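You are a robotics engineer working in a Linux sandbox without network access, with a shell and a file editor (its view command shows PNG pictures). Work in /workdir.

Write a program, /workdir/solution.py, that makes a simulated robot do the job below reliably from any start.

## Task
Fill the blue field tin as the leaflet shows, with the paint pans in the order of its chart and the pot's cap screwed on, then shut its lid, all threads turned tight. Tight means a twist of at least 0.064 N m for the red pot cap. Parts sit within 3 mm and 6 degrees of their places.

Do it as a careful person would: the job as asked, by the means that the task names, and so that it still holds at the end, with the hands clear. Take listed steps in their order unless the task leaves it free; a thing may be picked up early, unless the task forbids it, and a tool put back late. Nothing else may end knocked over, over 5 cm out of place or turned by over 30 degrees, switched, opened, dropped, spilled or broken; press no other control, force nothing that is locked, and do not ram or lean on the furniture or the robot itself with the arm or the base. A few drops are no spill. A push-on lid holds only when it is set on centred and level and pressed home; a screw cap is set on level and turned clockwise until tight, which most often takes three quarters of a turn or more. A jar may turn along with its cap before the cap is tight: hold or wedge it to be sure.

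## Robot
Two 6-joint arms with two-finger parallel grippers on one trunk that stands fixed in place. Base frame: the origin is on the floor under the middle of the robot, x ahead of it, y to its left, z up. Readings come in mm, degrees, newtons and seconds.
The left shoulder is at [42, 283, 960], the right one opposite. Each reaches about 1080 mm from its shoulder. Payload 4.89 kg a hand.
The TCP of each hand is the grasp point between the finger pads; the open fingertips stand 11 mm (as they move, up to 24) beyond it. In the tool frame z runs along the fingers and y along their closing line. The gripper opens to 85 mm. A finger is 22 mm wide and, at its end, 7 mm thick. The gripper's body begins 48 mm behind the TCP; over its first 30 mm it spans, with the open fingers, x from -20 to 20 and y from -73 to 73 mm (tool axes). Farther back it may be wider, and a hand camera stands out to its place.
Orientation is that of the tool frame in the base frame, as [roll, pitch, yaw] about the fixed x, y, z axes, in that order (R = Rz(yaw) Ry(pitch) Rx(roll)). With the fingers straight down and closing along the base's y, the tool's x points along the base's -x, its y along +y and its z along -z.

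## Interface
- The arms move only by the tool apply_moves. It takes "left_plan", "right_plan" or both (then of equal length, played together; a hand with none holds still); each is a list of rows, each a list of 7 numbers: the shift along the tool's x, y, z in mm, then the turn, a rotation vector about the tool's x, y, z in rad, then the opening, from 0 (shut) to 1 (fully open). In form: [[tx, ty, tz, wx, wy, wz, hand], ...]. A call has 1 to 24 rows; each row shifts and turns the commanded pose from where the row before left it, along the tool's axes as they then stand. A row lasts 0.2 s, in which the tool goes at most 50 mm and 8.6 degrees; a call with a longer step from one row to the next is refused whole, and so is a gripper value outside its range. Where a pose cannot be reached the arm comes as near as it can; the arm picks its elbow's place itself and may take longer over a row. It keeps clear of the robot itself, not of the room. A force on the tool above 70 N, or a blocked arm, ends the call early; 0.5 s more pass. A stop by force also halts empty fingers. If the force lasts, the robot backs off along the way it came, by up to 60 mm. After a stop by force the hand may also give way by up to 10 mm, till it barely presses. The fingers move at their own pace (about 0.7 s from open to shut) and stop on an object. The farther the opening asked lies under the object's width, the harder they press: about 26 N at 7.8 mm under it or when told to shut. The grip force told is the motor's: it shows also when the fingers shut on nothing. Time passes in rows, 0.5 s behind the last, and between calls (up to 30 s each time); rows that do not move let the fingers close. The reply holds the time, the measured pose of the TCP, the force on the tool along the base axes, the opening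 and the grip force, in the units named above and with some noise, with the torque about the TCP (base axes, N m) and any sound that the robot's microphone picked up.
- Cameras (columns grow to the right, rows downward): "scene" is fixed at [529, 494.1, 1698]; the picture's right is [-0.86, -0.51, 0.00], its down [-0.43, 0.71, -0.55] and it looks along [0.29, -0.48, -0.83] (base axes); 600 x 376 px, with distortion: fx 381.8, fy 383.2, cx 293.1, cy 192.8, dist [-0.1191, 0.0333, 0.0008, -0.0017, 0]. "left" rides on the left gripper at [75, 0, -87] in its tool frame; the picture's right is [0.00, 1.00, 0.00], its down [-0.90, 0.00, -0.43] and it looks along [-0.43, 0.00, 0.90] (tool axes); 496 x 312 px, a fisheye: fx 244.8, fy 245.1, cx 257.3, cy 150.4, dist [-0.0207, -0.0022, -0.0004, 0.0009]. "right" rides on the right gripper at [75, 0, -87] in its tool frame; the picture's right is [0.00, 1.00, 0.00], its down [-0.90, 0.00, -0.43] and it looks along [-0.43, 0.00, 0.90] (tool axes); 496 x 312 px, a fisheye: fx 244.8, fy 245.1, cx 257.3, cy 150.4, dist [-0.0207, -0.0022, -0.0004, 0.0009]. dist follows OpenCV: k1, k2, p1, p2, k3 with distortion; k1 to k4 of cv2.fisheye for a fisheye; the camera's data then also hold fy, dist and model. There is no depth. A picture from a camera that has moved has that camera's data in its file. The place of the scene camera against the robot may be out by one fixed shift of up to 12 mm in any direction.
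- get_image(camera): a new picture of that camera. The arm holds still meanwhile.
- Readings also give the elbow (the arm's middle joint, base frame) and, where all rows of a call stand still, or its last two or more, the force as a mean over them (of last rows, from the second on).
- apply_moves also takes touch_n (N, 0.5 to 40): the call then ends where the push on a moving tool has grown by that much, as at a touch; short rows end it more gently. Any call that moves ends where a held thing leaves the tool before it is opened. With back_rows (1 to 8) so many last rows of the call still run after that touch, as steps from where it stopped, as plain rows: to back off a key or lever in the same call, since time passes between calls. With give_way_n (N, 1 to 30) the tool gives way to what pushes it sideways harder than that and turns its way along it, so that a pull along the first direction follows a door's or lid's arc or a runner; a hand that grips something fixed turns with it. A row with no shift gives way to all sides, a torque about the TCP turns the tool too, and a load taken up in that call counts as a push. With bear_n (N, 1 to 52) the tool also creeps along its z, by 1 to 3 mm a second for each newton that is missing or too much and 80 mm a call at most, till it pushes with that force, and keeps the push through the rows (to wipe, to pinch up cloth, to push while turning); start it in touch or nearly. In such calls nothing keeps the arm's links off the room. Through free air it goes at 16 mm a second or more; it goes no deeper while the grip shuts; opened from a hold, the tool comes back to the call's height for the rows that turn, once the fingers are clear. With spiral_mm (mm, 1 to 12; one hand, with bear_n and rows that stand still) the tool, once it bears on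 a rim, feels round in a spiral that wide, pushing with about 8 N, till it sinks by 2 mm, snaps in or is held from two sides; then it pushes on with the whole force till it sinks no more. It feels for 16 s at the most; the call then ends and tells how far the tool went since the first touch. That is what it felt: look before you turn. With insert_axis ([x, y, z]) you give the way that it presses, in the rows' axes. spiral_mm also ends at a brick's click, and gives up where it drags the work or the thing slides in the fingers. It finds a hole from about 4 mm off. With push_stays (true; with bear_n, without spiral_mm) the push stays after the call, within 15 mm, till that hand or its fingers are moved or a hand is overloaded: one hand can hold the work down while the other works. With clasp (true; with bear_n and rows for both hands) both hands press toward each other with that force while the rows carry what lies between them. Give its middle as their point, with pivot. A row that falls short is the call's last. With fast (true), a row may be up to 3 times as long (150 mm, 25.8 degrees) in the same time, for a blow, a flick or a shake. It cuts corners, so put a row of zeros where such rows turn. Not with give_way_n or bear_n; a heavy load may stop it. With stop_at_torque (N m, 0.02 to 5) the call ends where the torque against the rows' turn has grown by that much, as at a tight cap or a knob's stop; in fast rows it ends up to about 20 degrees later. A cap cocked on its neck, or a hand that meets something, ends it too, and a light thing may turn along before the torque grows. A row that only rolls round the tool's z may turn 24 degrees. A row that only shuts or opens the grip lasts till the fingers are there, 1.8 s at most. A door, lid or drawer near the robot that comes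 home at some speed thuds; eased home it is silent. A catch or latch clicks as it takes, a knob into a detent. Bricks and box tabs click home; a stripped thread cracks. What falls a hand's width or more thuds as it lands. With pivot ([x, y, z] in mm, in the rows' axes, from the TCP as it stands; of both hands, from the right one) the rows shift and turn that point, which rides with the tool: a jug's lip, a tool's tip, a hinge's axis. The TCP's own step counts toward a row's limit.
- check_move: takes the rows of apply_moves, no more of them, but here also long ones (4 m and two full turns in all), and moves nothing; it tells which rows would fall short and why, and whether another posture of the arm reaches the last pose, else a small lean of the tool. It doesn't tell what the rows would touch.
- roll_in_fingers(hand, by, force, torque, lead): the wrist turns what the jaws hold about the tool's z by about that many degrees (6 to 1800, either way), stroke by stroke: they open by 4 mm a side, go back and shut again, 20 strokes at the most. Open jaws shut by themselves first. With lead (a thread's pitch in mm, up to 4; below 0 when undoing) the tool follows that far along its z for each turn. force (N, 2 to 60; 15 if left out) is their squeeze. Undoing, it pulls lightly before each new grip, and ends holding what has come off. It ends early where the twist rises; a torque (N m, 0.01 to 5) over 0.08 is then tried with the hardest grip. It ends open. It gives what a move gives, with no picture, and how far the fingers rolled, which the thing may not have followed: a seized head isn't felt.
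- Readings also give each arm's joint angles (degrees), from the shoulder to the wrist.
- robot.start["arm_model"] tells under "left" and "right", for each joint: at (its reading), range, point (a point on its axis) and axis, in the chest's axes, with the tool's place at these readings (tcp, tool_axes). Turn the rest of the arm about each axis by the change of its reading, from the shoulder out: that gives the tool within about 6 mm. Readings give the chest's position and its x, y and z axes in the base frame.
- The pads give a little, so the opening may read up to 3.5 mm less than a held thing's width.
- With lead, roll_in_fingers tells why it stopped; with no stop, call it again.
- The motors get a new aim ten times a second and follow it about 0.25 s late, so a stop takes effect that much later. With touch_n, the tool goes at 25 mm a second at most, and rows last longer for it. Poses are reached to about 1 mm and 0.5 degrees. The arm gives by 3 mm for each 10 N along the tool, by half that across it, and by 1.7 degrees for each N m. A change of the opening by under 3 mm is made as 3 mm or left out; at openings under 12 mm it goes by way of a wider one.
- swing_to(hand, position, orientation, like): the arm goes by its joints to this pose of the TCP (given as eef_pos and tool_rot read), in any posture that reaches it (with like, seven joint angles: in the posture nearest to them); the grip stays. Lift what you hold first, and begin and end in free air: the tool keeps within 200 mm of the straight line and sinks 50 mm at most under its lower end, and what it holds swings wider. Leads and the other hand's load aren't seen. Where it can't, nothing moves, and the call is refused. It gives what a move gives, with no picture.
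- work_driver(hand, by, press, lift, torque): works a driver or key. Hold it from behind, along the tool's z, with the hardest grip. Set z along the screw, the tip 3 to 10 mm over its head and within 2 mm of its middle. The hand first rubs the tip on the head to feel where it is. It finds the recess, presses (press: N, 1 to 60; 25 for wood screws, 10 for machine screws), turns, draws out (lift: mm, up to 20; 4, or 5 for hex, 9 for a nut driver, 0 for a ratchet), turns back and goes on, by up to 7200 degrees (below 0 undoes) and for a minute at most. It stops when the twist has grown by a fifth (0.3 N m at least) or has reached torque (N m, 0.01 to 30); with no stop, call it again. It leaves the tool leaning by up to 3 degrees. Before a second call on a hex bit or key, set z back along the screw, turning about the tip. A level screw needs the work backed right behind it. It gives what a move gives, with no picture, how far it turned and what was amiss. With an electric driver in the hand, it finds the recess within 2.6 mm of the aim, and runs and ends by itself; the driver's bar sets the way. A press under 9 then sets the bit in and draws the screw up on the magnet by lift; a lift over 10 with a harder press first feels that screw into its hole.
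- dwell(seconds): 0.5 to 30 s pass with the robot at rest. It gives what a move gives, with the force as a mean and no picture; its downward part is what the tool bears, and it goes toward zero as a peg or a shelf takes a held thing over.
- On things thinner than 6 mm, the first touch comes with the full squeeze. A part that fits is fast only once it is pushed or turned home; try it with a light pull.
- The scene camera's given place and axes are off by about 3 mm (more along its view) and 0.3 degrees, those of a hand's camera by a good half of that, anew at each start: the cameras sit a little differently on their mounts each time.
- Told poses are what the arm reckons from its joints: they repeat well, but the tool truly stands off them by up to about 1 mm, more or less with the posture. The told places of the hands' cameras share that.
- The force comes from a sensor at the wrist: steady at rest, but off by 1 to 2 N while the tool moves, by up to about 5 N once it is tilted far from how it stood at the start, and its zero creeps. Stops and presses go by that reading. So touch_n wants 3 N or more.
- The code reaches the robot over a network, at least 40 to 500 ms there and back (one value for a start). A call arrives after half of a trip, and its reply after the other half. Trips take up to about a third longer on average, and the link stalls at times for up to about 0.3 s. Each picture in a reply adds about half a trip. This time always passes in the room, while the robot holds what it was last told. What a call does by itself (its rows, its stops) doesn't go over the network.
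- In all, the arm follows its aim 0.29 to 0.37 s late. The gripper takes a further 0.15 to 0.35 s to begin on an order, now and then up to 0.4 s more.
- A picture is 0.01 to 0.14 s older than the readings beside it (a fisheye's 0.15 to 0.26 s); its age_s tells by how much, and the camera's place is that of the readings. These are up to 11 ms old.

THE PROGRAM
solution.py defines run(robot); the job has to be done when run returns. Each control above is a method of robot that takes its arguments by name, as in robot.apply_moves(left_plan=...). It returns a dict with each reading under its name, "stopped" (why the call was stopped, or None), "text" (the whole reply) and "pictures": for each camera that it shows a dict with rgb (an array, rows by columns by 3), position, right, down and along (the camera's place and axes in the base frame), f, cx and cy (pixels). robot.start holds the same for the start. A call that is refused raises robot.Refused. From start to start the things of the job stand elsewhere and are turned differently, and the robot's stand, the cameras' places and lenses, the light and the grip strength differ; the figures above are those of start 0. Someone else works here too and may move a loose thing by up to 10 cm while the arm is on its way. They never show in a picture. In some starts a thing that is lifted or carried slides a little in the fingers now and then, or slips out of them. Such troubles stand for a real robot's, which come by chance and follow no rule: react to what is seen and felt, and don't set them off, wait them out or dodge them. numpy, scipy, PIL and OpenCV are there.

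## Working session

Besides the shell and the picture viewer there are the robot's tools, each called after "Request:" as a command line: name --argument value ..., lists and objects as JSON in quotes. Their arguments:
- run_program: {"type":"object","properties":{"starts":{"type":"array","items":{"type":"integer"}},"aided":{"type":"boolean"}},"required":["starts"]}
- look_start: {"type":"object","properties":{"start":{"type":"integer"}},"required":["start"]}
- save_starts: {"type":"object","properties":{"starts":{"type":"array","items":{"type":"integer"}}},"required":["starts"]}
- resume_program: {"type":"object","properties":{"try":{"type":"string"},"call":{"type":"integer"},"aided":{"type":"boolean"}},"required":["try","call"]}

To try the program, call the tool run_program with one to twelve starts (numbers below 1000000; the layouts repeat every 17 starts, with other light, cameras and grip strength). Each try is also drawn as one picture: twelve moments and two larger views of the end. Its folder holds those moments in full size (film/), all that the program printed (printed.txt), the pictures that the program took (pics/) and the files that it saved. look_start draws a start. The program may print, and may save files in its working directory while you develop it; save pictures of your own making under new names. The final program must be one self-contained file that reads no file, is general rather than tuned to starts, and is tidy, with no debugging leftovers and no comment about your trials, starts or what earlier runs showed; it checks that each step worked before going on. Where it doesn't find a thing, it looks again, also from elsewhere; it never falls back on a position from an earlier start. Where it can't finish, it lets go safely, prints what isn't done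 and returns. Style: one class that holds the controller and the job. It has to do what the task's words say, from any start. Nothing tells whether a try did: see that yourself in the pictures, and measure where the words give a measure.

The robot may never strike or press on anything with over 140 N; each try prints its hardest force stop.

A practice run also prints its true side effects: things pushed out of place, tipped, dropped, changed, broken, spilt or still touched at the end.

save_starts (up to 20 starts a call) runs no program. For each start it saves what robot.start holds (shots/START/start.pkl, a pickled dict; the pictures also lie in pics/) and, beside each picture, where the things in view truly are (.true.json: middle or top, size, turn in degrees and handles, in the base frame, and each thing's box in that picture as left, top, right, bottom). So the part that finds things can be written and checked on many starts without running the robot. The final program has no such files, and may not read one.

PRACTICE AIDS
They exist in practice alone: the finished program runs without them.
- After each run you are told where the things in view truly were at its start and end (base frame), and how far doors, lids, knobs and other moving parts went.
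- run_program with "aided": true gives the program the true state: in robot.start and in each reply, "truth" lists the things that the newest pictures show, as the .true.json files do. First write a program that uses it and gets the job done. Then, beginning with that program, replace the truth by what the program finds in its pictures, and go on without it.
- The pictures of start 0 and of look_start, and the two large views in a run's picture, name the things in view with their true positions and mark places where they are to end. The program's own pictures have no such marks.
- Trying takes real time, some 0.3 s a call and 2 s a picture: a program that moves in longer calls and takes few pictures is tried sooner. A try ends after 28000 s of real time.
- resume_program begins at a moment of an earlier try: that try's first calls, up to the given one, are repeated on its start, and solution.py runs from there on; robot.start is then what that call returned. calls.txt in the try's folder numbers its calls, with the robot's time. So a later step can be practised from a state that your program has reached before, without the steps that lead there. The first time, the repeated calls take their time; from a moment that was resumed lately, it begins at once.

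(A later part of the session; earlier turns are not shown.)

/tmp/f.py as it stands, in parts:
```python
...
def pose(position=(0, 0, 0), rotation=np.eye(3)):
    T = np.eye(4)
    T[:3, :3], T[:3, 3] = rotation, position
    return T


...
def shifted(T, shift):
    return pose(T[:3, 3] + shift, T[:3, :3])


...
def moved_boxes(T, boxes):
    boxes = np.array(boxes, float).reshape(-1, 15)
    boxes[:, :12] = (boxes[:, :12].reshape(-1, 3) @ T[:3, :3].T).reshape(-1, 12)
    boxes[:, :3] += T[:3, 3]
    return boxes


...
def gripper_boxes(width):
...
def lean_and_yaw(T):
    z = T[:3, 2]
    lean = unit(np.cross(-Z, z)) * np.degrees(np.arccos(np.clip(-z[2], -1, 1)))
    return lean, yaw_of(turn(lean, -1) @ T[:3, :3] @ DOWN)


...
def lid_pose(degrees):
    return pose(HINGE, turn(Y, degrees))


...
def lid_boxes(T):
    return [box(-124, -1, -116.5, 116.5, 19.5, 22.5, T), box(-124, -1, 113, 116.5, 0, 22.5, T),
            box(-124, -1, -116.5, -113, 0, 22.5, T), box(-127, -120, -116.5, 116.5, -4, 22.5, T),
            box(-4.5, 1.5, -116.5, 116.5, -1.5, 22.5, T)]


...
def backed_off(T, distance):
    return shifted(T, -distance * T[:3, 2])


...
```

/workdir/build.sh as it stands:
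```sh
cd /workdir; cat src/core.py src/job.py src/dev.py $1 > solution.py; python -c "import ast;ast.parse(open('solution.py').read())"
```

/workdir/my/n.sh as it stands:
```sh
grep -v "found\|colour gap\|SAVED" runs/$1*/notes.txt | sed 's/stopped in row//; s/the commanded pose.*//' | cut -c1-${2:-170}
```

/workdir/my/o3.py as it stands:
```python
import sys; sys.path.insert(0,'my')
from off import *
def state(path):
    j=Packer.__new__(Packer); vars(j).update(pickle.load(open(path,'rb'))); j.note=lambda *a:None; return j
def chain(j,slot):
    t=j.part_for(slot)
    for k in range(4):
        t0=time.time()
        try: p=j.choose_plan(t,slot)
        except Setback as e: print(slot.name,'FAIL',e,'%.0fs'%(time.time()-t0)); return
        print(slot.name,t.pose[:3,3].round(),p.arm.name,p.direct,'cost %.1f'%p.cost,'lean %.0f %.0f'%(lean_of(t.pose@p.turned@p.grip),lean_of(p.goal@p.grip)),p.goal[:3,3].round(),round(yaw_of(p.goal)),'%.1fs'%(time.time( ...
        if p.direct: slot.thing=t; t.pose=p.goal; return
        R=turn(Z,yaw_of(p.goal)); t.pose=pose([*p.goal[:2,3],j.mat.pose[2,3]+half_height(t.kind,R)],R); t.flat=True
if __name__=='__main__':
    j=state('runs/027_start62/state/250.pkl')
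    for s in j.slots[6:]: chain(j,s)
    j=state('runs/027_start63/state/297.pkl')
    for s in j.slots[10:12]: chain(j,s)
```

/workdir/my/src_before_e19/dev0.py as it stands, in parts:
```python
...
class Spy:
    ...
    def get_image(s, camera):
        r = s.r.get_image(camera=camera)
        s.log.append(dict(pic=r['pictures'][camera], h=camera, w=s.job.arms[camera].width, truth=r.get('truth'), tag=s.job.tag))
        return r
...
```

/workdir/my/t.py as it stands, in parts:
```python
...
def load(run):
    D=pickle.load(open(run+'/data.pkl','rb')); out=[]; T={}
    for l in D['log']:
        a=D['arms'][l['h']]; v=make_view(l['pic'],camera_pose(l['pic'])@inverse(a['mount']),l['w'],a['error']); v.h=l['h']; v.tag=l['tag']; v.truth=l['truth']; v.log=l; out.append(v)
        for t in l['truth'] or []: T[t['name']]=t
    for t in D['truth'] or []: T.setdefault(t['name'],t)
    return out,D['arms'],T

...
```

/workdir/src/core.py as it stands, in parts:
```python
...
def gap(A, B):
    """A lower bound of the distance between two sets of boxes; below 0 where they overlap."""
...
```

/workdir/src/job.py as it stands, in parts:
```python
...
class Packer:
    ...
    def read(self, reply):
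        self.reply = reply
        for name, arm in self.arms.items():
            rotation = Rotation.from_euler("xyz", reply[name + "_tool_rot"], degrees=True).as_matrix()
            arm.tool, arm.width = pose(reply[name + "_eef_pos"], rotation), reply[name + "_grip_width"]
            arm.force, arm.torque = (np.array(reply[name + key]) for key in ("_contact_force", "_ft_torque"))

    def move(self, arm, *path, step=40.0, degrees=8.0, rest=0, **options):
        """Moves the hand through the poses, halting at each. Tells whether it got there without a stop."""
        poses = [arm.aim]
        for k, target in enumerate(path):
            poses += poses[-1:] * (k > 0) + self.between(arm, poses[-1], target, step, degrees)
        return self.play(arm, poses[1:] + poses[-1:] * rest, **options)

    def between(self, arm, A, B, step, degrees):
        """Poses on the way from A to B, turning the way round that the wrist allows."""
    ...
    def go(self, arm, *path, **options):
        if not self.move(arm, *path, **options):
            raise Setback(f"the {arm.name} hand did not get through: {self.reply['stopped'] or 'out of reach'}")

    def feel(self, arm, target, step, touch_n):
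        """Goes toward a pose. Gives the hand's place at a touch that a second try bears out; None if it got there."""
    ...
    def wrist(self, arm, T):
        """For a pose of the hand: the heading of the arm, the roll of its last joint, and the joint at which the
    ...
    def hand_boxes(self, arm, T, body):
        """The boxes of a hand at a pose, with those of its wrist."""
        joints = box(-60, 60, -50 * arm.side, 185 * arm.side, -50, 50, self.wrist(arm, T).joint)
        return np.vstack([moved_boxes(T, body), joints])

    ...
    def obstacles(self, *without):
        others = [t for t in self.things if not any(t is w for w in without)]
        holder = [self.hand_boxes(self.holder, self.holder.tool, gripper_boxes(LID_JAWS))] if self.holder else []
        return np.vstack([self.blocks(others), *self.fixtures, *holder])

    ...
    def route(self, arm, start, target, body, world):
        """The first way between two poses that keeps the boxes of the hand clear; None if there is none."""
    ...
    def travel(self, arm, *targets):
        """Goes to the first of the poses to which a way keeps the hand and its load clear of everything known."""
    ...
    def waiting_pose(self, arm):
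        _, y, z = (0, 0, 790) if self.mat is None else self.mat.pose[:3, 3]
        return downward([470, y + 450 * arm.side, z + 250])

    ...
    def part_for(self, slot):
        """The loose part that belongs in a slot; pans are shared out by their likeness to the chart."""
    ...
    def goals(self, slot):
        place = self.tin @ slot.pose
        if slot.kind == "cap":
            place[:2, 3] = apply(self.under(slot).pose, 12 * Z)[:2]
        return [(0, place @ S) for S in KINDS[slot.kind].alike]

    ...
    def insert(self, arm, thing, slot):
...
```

View /workdir/runs/034_start147/film.png

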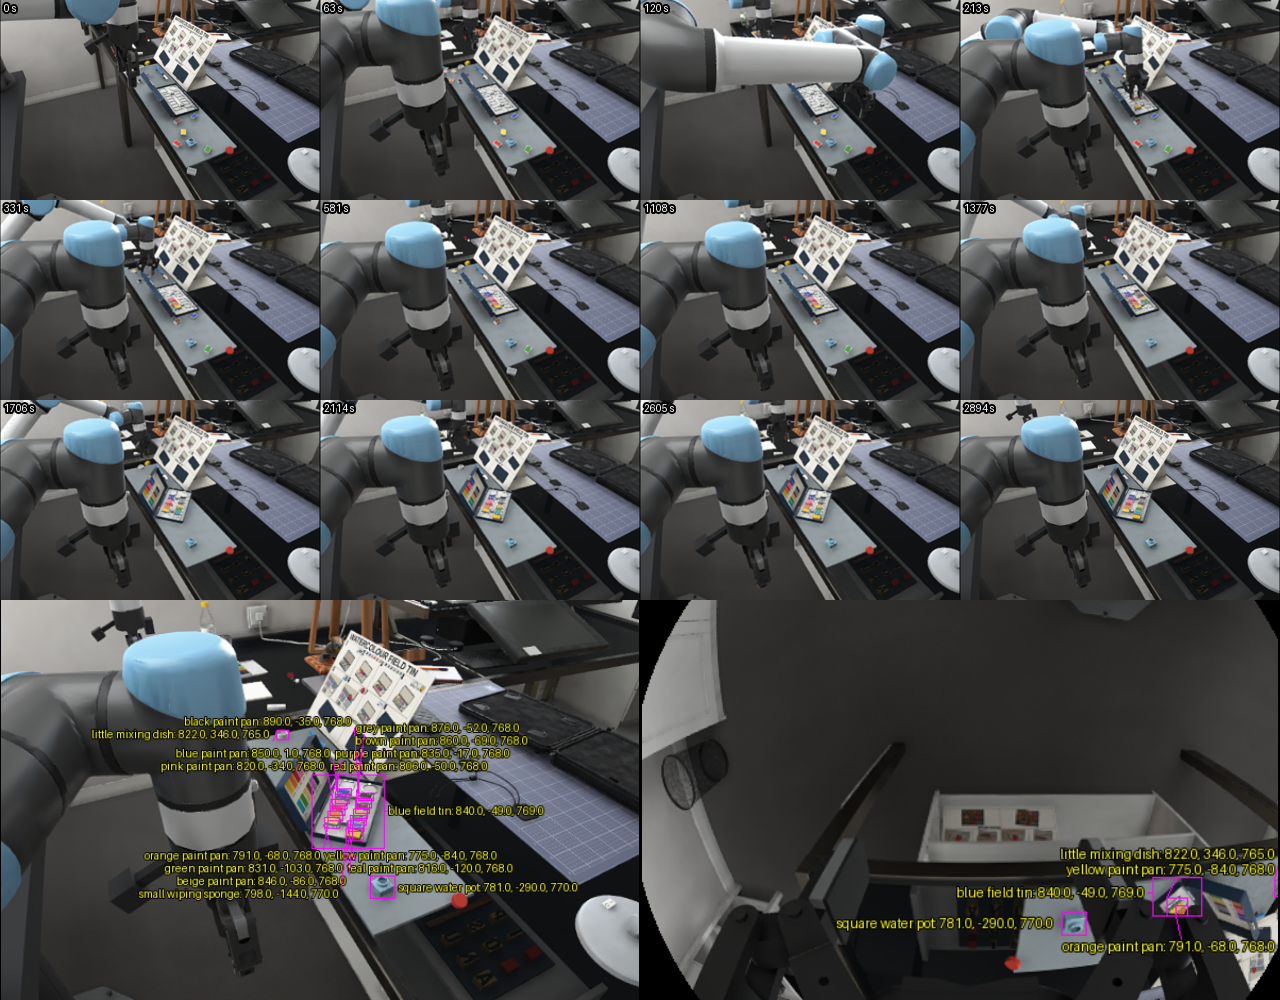

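```bash
cd /workdir; sh my/n.sh 034_start147 190 | awk '$1>=494 && $1<=552'; cat my/a3.py; python my/a3.py 034_start147 '[148,149,151,152,153,154]' 3; python - <<'E'
import sys; sys.path.insert(0,'my')
from t import *
L=pickle.load(open('runs/034_start147/log.pkl','rb'))
for i in range(146,156):
    l=L[i]; print(i,l['h'],l['call'],l['tool'][:3,3],np.r_[lean_and_yaw(l['tool'])],l['w'],[T[:3,3] for k,T,h in l['things'] if k=='pan' and T[2,3]<767 or h])
E
```

```text
 494  1344 p142 tin 0.70 [ 0.  -0.4  0. ]
 494  1344 p142 check paint pan 12 0.89 [ 0.2  0.3  0.5  0.  -0.   0.3]
 494  1344 p142 PLAN paint pan 7 left False 27.01 flat [ -0.    0.    0.  -44.4] [   0.   -0.    0. -120.] 27.00 [-10.   0.  24.]
 496  1377 p143 close look 0.82 flat 0.00 [-0.4 -0.2 -0.  -0.  -0.  -0.9]
 501  1385 p143 gripped 18.90 34.50 [ 0.3  0.3  0.3 -0.3 -0.2  0.3]
 501  1385 p143 lift 22.39 True
 503  1387 p144 held 0.72 [-0.1 -0.  -0.1 -0.  -0.8  0. ]
 515  1410 p147 PLAN paint pan 7 left False 16.29 flat [  -8.7    5.     0.  -119.8] [ 0.  5. -0.  0.] 33.00 [-0.1  0.  24. ]
 517  1444 p148 close look 0.79 flat 0.00 [ 0.9  0.2 -0.  -0.  -0.   0.3]
 522  1453 p148 gripped 19.20 34.70 [-0.3  0.4 -0.1  0.   0.1  0.1]
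 522  1453 p148 lift 42.52 False
 524  1454 p149 held 0.74 [-0.4 -0.  -0.2 -0.  -0.6  0. ]
 539  1480 p152 PLAN paint pan 7 right True 12.63 flat [ 10.    0.4  -0.  -87.8] [ 10.   -0.1   0.  -90.7] 44.00 [ 8.1  0.  25.3]
 542  1499 p153 close look 0.93 flat 0.00 [ 0.6 -0.2 -0.5 -0.  -0.  -1.3]
 544  1502 p153 felt [ 0.5 -1.3 11.8] [0.8 1.9 4. ]
 545  1504 p153 felt [ 0.3 -1.6 13.4] [ 0.9 -1.3  1.5]
 545  1504 p153 SETBACK the fingers meet something on their way to the pan
 550  1519 p154 tin 0.10 [ 2.4 -0.7 -0.3]
 552  1524 p155 search tin 0.55 29.44 (([840.2, -50.2, 758. ]), 139)
import sys; sys.path.insert(0,'my')
from t import *
L=LOG(sys.argv[1]); idx=eval(sys.argv[2]); n=int(sys.argv[3])
ims=[]
for i in idx:
    if i<len(L):
        im=np.ascontiguousarray(L[i].rgb[:,:,::-1]); cv2.putText(im,str(i),(5,20),0,.6,(0,255,255),1); ims.append(im)
cv2.imwrite('pics/a3.png',tile(ims,n))
146 left 513 [795.1 364.1 932.8] [ 0.2 -0.   0.  -0. ] 84.7 [array([755.48, 154.33, 764.39])]
147 left 515 [854.3 278.6 932.3] [ 0.2 -0.   0.  -0.1] 84.7 [array([755.48, 154.33, 764.39])]
148 left 517 [760.4 164.  831.4] [  -8.56    4.96    0.   -120.1 ] 33.2 [array([755.03, 153.44, 764.21])]
149 left 524 [757.2 157.6 822.1] [  -8.56    4.98    0.   -119.61] 19.2 [array([755.24, 154.3 , 764.21])]
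150 left 535 [794.6 194.2 932.6] [ 0.1  0.  -0.   0.2] 85.0 []
151 left 537 [794.5 364.3 933.3] [ 0.1  0.  -0.   0.2] 85.0 []
152 left 539 [854.  278.8 932. ] [ 0.1  0.1 -0.   0.2] 85.0 []
153 right 542 [787.1 154.7 823.2] [  9.58   0.64  -0.   -87.97] 44.4 [array([785.28, 174.74, 764.21])]
154 left 550 [893.3   2.2 927.1] [ -5.54 -10.61   0.   178.89] 85.0 []
155 left 552 [ 748.2   78.7 1047. ] [  0.3  -0.    0.  -90.2] 85.0 []
```

View /workdir/pics/a3.png

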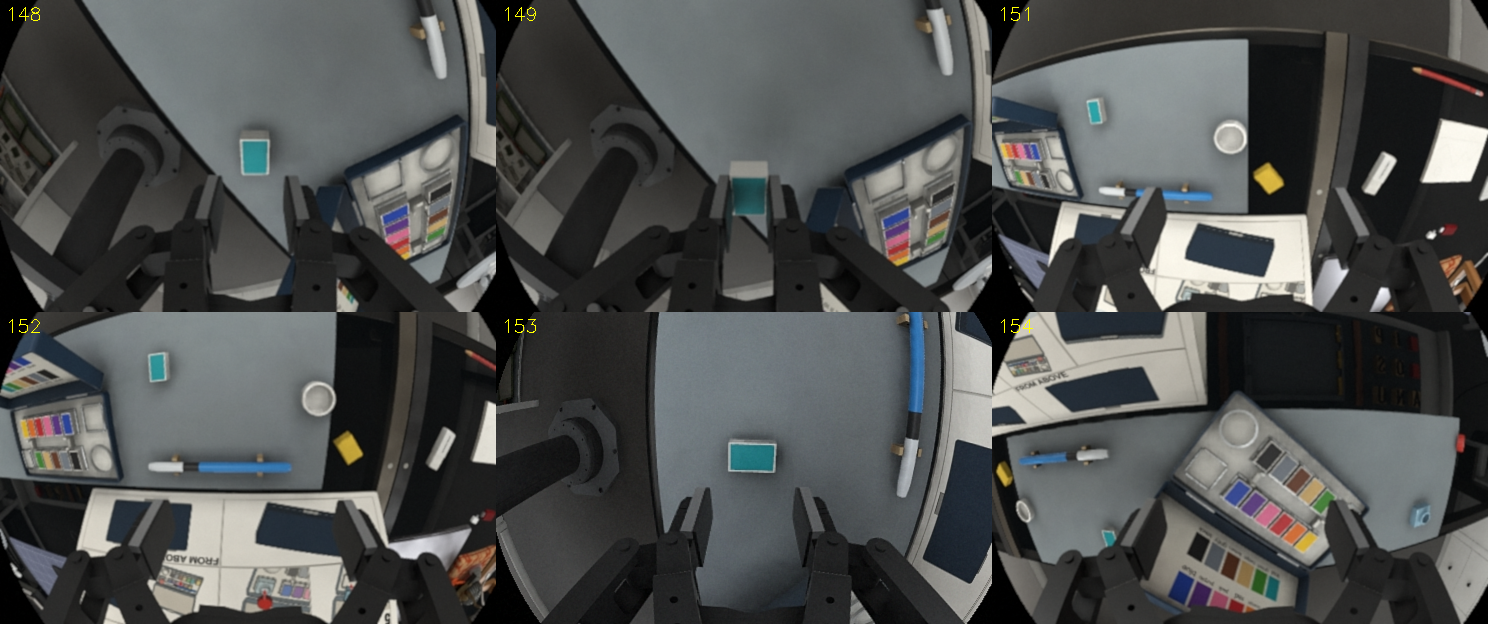

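```bash
cd /workdir; ls runs/034_start147/state runs/034_start147/film; sed -n 538,548p runs/034_start147/calls.txt; cat > my/o12.py <<'E'
import sys; sys.path.insert(0,'my')
from o3 import *
L=pickle.load(open('runs/034_start147/log.pkl','rb'))
j=state('runs/034_start147/state/494.pkl'); a=j.arms['right']
t=j.part_for(j.slots[6]); t.pose=[T for k,T,h in L[153]['things'] if k=='pan' and T[2,3]<767][0]; j.tin=L[153]['tin']
target=L[153]['tool']; start=j.waiting_pose(a); body=gripper_boxes(44)
path=j.route(a,start,target,body,j.obstacles()); print([p[:3,3].round() for p in path])
lid=moved_boxes(j.tin,lid_boxes(lid_pose(118)))
for p,q in zip([start]+path,path):
    for T in j.between(a,p,q,40,8):
        B=j.hand_boxes(a,T,body); g=[gap(b[None],lid) for b in B]; print(T[:3,3].round(),np.r_[lean_and_yaw(T)].round(),round(min(g)),int(np.argmin(g)), round(812-np.linalg.norm(np.cross(j.wrist(a,T).joint[:3,3]-a.shoulder,j.wrist(a,T).joint[:3,1]))))
E
python my/o12.py
```

```text
runs/034_start147/film:
00_0s.png
01_63s.png
02_120s.png
03_213s.png
04_331s.png
05_581s.png
06_1108s.png
07_1377s.png
08_1706s.png
09_2114s.png
10_2605s.png
11_2894s.png

runs/034_start147/state:
109.pkl
134.pkl
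159.pkl
182.pkl
208.pkl
369.pkl
394.pkl
418.pkl
443.pkl
468.pkl
494.pkl
609.pkl
676.pkl
83.pkl
831.pkl
986.pkl
538 1479.9 s apply_moves
539 1480.1 s get_image
540 1492.8 s apply_moves
541 1499.4 s apply_moves
542 1499.6 s get_image
543 1500.8 s apply_moves
544 1502.3 s apply_moves
545 1503.6 s apply_moves
546 1506.3 s apply_moves
547 1512.0 s apply_moves
548 1517.8 s apply_moves
[array([ 880., -460., 1008.]), array([788., 143., 892.]), array([787., 155., 823.])]
[ 507. -456. 1008.] [ 0. -0.  0.  0.] 257 9 374
[ 544. -456. 1008.] [ 0. -0.  0.  0.] 255 9 344
[ 582. -457. 1008.] [ 0. -0.  0.  0.] 255 9 313
[ 619. -457. 1008.] [ 0. -0.  0.  0.] 255 9 282
[ 656. -458. 1008.] [ 0. -0.  0.  0.] 255 9 249
[ 693. -458. 1008.] [ 0. -0.  0.  0.] 255 9 216
[ 731. -458. 1008.] [ 0. -0.  0.  0.] 255 9 183
[ 768. -459. 1008.] [ 0. -0.  0.  0.] 255 9 149
[ 805. -459. 1008.] [ 0. -0.  0.  0.] 255 9 115
[ 842. -460. 1008.] [ 0. -0.  0.  0.] 256 9 80
[ 880. -460. 1008.] [ 0. -0.  0.  0.] 256 9 45
[ 874. -423. 1000.] [ 1.  0. -0. -5.] 217 9 54
[ 868. -385.  993.] [  1.   0.  -0. -11.] 178 9 61
[ 862. -347.  986.] [  2.   0.  -0. -16.] 151 8 67
[ 857. -309.  979.] [  2.   0.  -0. -22.] 139 8 72
[ 851. -272.  972.] [  3.   0.  -0. -27.] 130 0 75
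[ 845. -234.  964.] [  4.   0.  -0. -33.] 113 6 76
[ 839. -196.  957.] [  4.   0.  -0. -38.] 87 4 76
[ 834. -159.  950.] [  5.   0.  -0. -44.] 73 4 74
[ 828. -121.  943.] [  5.   0.  -0. -49.] 63 4 71
[822. -83. 935.] [  6.   0.  -0. -55.] 54 5 66
[817. -46. 928.] [  7.   0.  -0. -60.] 44 5 60
[811.  -8. 921.] [  7.   0.  -0. -66.] 34 5 52
[805.  30. 914.] [  8.   1.  -0. -71.] 25 5 43
[799.  68. 907.] [  8.   1.  -0. -77.] 16 5 32
[794. 105. 899.] [  9.   1.  -0. -82.] 8 5 20
[788. 143. 892.] [ 10.   1.  -0. -88.] 20 9 6
[787. 149. 858.] [ 10.   1.  -0. -88.] 20 10 10
[787. 155. 823.] [ 10.   1.  -0. -88.] 3 10 11
```

```bash
cd /workdir; cat >> my/o12.py <<'E'
print('---- back')
plan=j.plan(a,t,j.goals(j.slots[6]),False); T=t.pose@plan.turned@plan.grip; print(plan.cost,T[:3,3],np.r_[lean_and_yaw(T)])
def cl(T,body=body):
    B=j.hand_boxes(a,T,body); g=[gap(b[None],lid) for b in B]; return round(min(g),1),int(np.argmin(g))
print([ (d,cl(backed_off(T,d))) for d in (0,6,12,20,30,45)])
touch=shifted(T,[.3,-1.6,13.4]); print(cl(touch)); start=shifted(backed_off(touch,20),20*Z); print(cl(start))
for body in (gripper_boxes(44),):
  path=j.route(a,start,j.waiting_pose(a),body,j.obstacles()); print([p[:3,3].round() for p in path])
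  for p,q in zip([start]+path,path):
    for T in j.between(a,p,q,40,8): print(T[:3,3].round(),np.r_[lean_and_yaw(T)].round(),cl(T,body))
print('--- left'); a=j.arms['left']; body=gripper_boxes(85); start=j.waiting_pose(a)
path=j.route(a,start,L[154]['tool'],body,j.obstacles()); print([p[:3,3].round() for p in path])
for p,q in zip([start]+path,path):
    for T in j.between(a,p,q,40,8): print(T[:3,3].round(),np.r_[lean_and_yaw(T)].round(),cl(T,body))
E
python my/o12.py | sed -n '/---- back/,$p'
```

```text
---- back
12.396487737520935 [785.7 162.4 787.7] [ 10.    0.4  -0.  -87.8]
[(0, (np.float64(2.8), 10)), (6, (np.float64(2.8), 10)), (12, (np.float64(2.8), 10)), (20, (np.float64(2.8), 10)), (30, (np.float64(2.8), 10)), (45, (np.float64(6.1), 10))]
(np.float64(3.5), 10)
(np.float64(10.3), 10)
[array([787., 145., 910.]), array([ 880., -460., 1008.]), array([ 470., -455., 1008.])]
[786. 151. 875.] [ 10.   0.  -0. -88.] (np.float64(25.0), 8)
[787. 145. 910.] [ 10.   0.  -0. -88.] (np.float64(25.0), 8)
[792. 107. 916.] [  9.   0.  -0. -82.] (np.float64(14.5), 5)
[798.  70. 922.] [  9.   0.  -0. -77.] (np.float64(22.5), 5)
[804.  32. 928.] [  8.   0.  -0. -71.] (np.float64(30.9), 5)
[810.  -6. 934.] [  8.   0.  -0. -66.] (np.float64(39.6), 5)
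[816. -44. 940.] [  7.   0.  -0. -60.] (np.float64(48.7), 5)
[822. -82. 946.] [  6.   0.  -0. -55.] (np.float64(58.0), 5)
[ 827. -120.  953.] [  6.   0.  -0. -49.] (np.float64(67.5), 4)
[ 833. -158.  959.] [  5.   0.  -0. -44.] (np.float64(76.9), 4)
[ 839. -195.  965.] [  4.   0.  -0. -38.] (np.float64(90.6), 4)
[ 845. -233.  971.] [  4.   0.  -0. -33.] (np.float64(112.7), 4)
[ 851. -271.  977.] [  3.   0.  -0. -27.] (np.float64(132.1), 0)
[ 856. -309.  983.] [  3.   0.  -0. -22.] (np.float64(143.3), 8)
[ 862. -347.  989.] [  2.   0.  -0. -16.] (np.float64(150.7), 8)
[ 868. -385.  995.] [  1.   0.  -0. -11.] (np.float64(178.3), 9)
[ 874. -422. 1001.] [ 1.  0. -0. -5.] (np.float64(216.4), 9)
[ 880. -460. 1008.] [ 0. -0.  0.  0.] (np.float64(256.0), 9)
[ 842. -460. 1008.] [ 0. -0.  0.  0.] (np.float64(255.5), 9)
[ 805. -459. 1008.] [ 0. -0.  0.  0.] (np.float64(255.1), 9)
[ 768. -459. 1008.] [ 0. -0.  0.  0.] (np.float64(254.7), 9)
[ 731. -458. 1008.] [ 0. -0.  0.  0.] (np.float64(254.7), 9)
[ 693. -458. 1008.] [ 0. -0.  0.  0.] (np.float64(254.7), 9)
[ 656. -458. 1008.] [ 0. -0.  0.  0.] (np.float64(254.7), 9)
[ 619. -457. 1008.] [ 0. -0.  0.  0.] (np.float64(254.7), 9)
[ 582. -457. 1008.] [ 0. -0.  0.  0.] (np.float64(254.7), 9)
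[ 544. -456. 1008.] [ 0. -0.  0.  0.] (np.float64(254.7), 9)
[ 507. -456. 1008.] [ 0. -0.  0.  0.] (np.float64(256.6), 9)
[ 470. -455. 1008.] [ 0. -0.  0.  0.] (np.float64(265.7), 8)
--- left
[array([893.,   2., 927.])]
[ 487.  427. 1004.] [-0. -0.  0. -7.] (np.float64(255.5), 8)
[ 504.  409. 1001.] [ -0.  -1.   0. -14.] (np.float64(259.8), 10)
[521. 392. 998.] [ -1.  -1.   0. -22.] (np.float64(254.2), 11)
[538. 374. 995.] [ -1.  -2.   0. -29.] (np.float64(244.5), 11)
[555. 356. 992.] [ -1.  -2.   0. -36.] (np.float64(235.3), 11)
[572. 339. 988.] [ -1.  -3.   0. -43.] (np.float64(226.4), 11)
[589. 321. 985.] [ -2.  -3.   0. -51.] (np.float64(210.6), 10)
[605. 303. 982.] [ -2.  -3.   0. -58.] (np.float64(195.4), 10)
[622. 285. 979.] [ -2.  -4.   0. -65.] (np.float64(182.1), 8)
[639. 268. 975.] [ -2.  -4.   0. -72.] (np.float64(156.6), 8)
[656. 250. 972.] [ -2.  -5.   0. -80.] (np.float64(140.3), 4)
[673. 232. 969.] [ -3.  -5.   0. -87.] (np.float64(116.5), 4)
[690. 215. 966.] [ -3.  -6.   0. -94.] (np.float64(97.2), 0)
[707. 197. 963.] [  -3.   -6.    0. -101.] (np.float64(75.6), 0)
[724. 179. 959.] [  -3.   -6.    0. -109.] (np.float64(70.1), 0)
[741. 162. 956.] [  -4.   -7.    0. -116.] (np.float64(64.2), 0)
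[758. 144. 953.] [  -4.   -7.    0. -123.] (np.float64(57.9), 4)
[775. 126. 950.] [  -4.   -8.    0. -130.] (np.float64(51.3), 4)
[792. 108. 946.] [  -4.   -8.    0. -138.] (np.float64(44.2), 4)
[809.  91. 943.] [  -4.   -8.    0. -145.] (np.float64(40.6), 4)
[826.  73. 940.] [  -5.   -9.    0. -152.] (np.float64(58.3), 4)
[843.  55. 937.] [  -5.   -9.    0. -159.] (np.float64(75.9), 8)
[859.  38. 934.] [  -5.  -10.    0. -167.] (np.float64(95.4), 4)
[876.  20. 930.] [  -5.  -10.    0. -174.] (np.float64(104.0), 11)
[893.   2. 927.] [ -6. -11.   0. 179.] (np.float64(118.4), 11)
```

```bash
cd /workdir; python - <<'E'
import pickle,sys
sys.path.insert(0,'.')
L=pickle.load(open('runs/034_start147/log.pkl','rb'))
print(repr(L[153]['tin'].round(3).tolist())); print([T.round(4).tolist() for k,T,h in L[153]['things'] if k=='pan' and T[2,3]<767][0])
E
cat > my/r147.py <<'E'

def _r(job):
    job.read(job.robot.start)
    L = pickle.load(open('/workdir/runs/034_start147/log.pkl', 'rb'))
    t = job.part_for(job.slots[6]); t.pose = [T for k, T, h in L[153]['things'] if k == 'pan' and T[2, 3] < 767][0]; job.tin = L[153]['tin']
    for a in job.arms.values(): a.aim = job.waiting_pose(a); a.opening = 85.0
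    a = job.arm = job.arms['right']
    shot = lambda: job.robot.get_image(camera='scene')
    shot()
    plan = job.plan(a, t, job.goals(job.slots[6]), False); T = t.pose @ plan.turned @ plan.grip
    a.opening = plan.opening
    job.travel(a, backed_off(T, 45)); job.note('there', a.force, job.reply['right_joint angles'], job.reply['right_elbow']); shot()
    job.go(a, backed_off(T, 18)); job.note('18', a.force); shot()
    job.feel(a, T, 4, 6); shot()
    job.move(a, backed_off(a.tool, 20), shifted(backed_off(a.tool, 20), 20 * Z), step=10, touch_n=10); shot()
    job.travel(a, job.waiting_pose(a))
RESUME = ('/workdir/runs/034_start147/state/494.pkl', 540, _r)
E
sh build.sh my/r147.py; ls my/r*.py | head -3; head -12 $(ls my/r*.py | head -1)
```

```text
[[-1.0, -0.012, 0.0, 864.996], [0.012, -1.0, -0.0, -15.606], [0.0, -0.0, 1.0, 757.255], [0.0, 0.0, 0.0, 1.0]]
[[0.9993, -0.0379, 0.0, 785.2792], [0.0379, 0.9993, -0.0001, 174.7352], [-0.0, 0.0001, 1.0, 764.2108], [0.0, 0.0, 0.0, 1.0]]
my/r147.py

def _r(job):
    job.read(job.robot.start)
    L = pickle.load(open('/workdir/runs/034_start147/log.pkl', 'rb'))
    t = job.part_for(job.slots[6]); t.pose = [T for k, T, h in L[153]['things'] if k == 'pan' and T[2, 3] < 767][0]; job.tin = L[153]['tin']
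    for a in job.arms.values(): a.aim = job.waiting_pose(a); a.opening = 85.0
    a = job.arm = job.arms['right']
    shot = lambda: job.robot.get_image(camera='scene')
    shot()
    plan = job.plan(a, t, job.goals(job.slots[6]), False); T = t.pose @ plan.turned @ plan.grip
    a.opening = plan.opening
    job.travel(a, backed_off(T, 45)); job.note('there', a.force, job.reply['right_joint angles'], job.reply['right_elbow']); shot()
```

```bash
cd /workdir; tail -12 runs/030_start79/solution.py | cut -c1-200
```

```text
        robot.get_image(camera='scene')
    except Exception:
        OUT.append(traceback.format_exc()); print(traceback.format_exc()[-600:])
    finally:
        pickle.dump(LOG, open('log.pkl', 'wb')); open('notes.txt', 'w').write('\n'.join(OUT) + '\n')
        print('real %.0f s, %d calls, %d pictures' % (time.time() - T0, CALLS[0], len(LOG)))
RESUME = None
def _rest(j):
    for a in j.arms.values(): a.chart = None
    j.prepare = lambda: None
    j.run()
RESUME=('/workdir/runs/029_start79/state/531.pkl',531,_rest)
```

Request:
resume_program --try "034_start147" --call 540

```text
start 147: the program ran to its end; ended at 1516 s after 12 calls; force stops 0; side effects: none; picture: runs/035_start147/film.png
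truly, at the start (base frame, mm): blue field tin middle [863.0, -15.0, 769.0], turned 89.0 degrees; yellow paint pan middle [782.0, -230.0, 764.0], turned -30.0 degrees; orange paint pan middle [721.0, 222.0, 764.0], turned 147.0 degrees; red paint pan middle [732.0, -273.0, 764.0], turned 21.0 degrees; pink paint pan middle [721.0, 334.0, 764.0], turned 15.0 degrees; purple paint pan middle [820.0, 238.0, 764.0], turned -103.0 degrees; blue paint pan middle [874.0, -165.0, 764.0], turned -67.0 degrees; teal paint pan middle [734.0, 383.0, 756.0], turned -136.0 degrees; green paint pan middle [821.0, -345.0, 764.0], turned 124.0 degrees; beige paint pan middle [766.0, 311.0, 764.0], turned -148.0 degrees; brown paint pan middle [794.0, -162.0, 764.0], turned 106.0 degrees; grey paint pan middle [722.0, -395.0, 756.0], turned 48.0 degrees; black paint pan middle [760.0, 200.0, 764.0], turned -177.0 degrees; small wiping sponge middle [882.0, 392.0, 758.0], turned -52.0 degrees; little mixing dish middle [822.0, 346.0, 765.0], turned 56.0 degrees; square water pot middle [781.0, -290.0, 770.0], turned -85.0 degrees
truly, at the end (base frame, mm): blue field tin middle [840.0, -48.0, 769.0], turned 49.0 degrees; yellow paint pan middle [776.0, -83.0, 768.0], turned 49.0 degrees; orange paint pan middle [790.0, -66.0, 768.0], turned -131.0 degrees; red paint pan middle [805.0, -49.0, 768.0], turned 49.0 degrees; pink paint pan middle [820.0, -32.0, 768.0], turned 49.0 degrees; purple paint pan middle [834.0, -15.0, 768.0], turned 49.0 degrees; blue paint pan middle [849.0, 2.0, 768.0], turned 49.0 degrees; teal paint pan middle [785.0, 175.0, 764.0], turned -90.0 degrees; green paint pan middle [837.0, -106.0, 771.0], turned 50.0 degrees; beige paint pan middle [846.0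, -85.0, 768.0], turned -131.0 degrees; brown paint pan middle [861.0, -68.0, 768.0], turned 49.0 degrees; grey paint pan middle [877.0, -52.0, 770.0], turned 49.0 degrees; black paint pan middle [889.0, -32.0, 770.0], turned -131.0 degrees; small wiping sponge middle [882.0, 392.0, 758.0], turned -52.0 degrees; little mixing dish middle [822.0, 346.0, 765.0], turned 56.0 degrees; square water pot middle [781.0, -290.0, 770.0], turned -85.0 degrees
real 1555 s, 551 calls, 0 pictures
```

```bash
cd /workdir; ls runs/035_start147/pics; cat my/r147.py; cat runs/035_start147/notes.txt | tail -40; wc -l src/*.py
```

```text
596_scene.json
596_scene.png
598_scene.json
598_scene.png
600_scene.json
600_scene.png
603_scene.json
603_scene.png
605_scene.json
605_scene.png
607_scene.json
607_scene.png

def _r(job):
    job.read(job.robot.start)
    L = pickle.load(open('/workdir/runs/034_start147/log.pkl', 'rb'))
    t = job.part_for(job.slots[6]); t.pose = [T for k, T, h in L[153]['things'] if k == 'pan' and T[2, 3] < 767][0]; job.tin = L[153]['tin']
    for a in job.arms.values(): a.aim = job.waiting_pose(a); a.opening = 85.0
    a = job.arm = job.arms['right']
    shot = lambda: job.robot.get_image(camera='scene')
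    shot()
    plan = job.plan(a, t, job.goals(job.slots[6]), False); T = t.pose @ plan.turned @ plan.grip
    a.opening = plan.opening
    job.travel(a, backed_off(T, 45)); job.note('there', a.force, job.reply['right_joint angles'], job.reply['right_elbow']); shot()
    job.go(a, backed_off(T, 18)); job.note('18', a.force); shot()
    job.feel(a, T, 4, 6); shot()
    job.move(a, backed_off(a.tool, 20), shifted(backed_off(a.tool, 20), 20 * Z), step=10, touch_n=10); shot()
    job.travel(a, job.waiting_pose(a))
RESUME = ('/workdir/runs/034_start147/state/494.pkl', 540, _r)
 540  1493 p-1  colour gap 1.29 [1.3]
 542  1502 p-1  there [ 0.1  0.1 -0.3] [27.8, 71.9, 0.0, 23.6, 99.6, 81.5, 116.0] [414.0, -226.0, 1092.0]
 544  1503 p-1  18 [-4.3 -2.3  6.8]
 546  1505 p-1  felt [-0.7 -0.4 10.4] [-0.3 -0.6  2.4]
 547  1506 p-1  felt [-0.1  0.3 11.9] [ 0.6 -1.1  1.8]
  707 src/core.py
   39 src/dev.py
   17 src/dev0.py
    5 src/head.py
 1048 src/job.py
   90 src/job0.py
 1906 total
```

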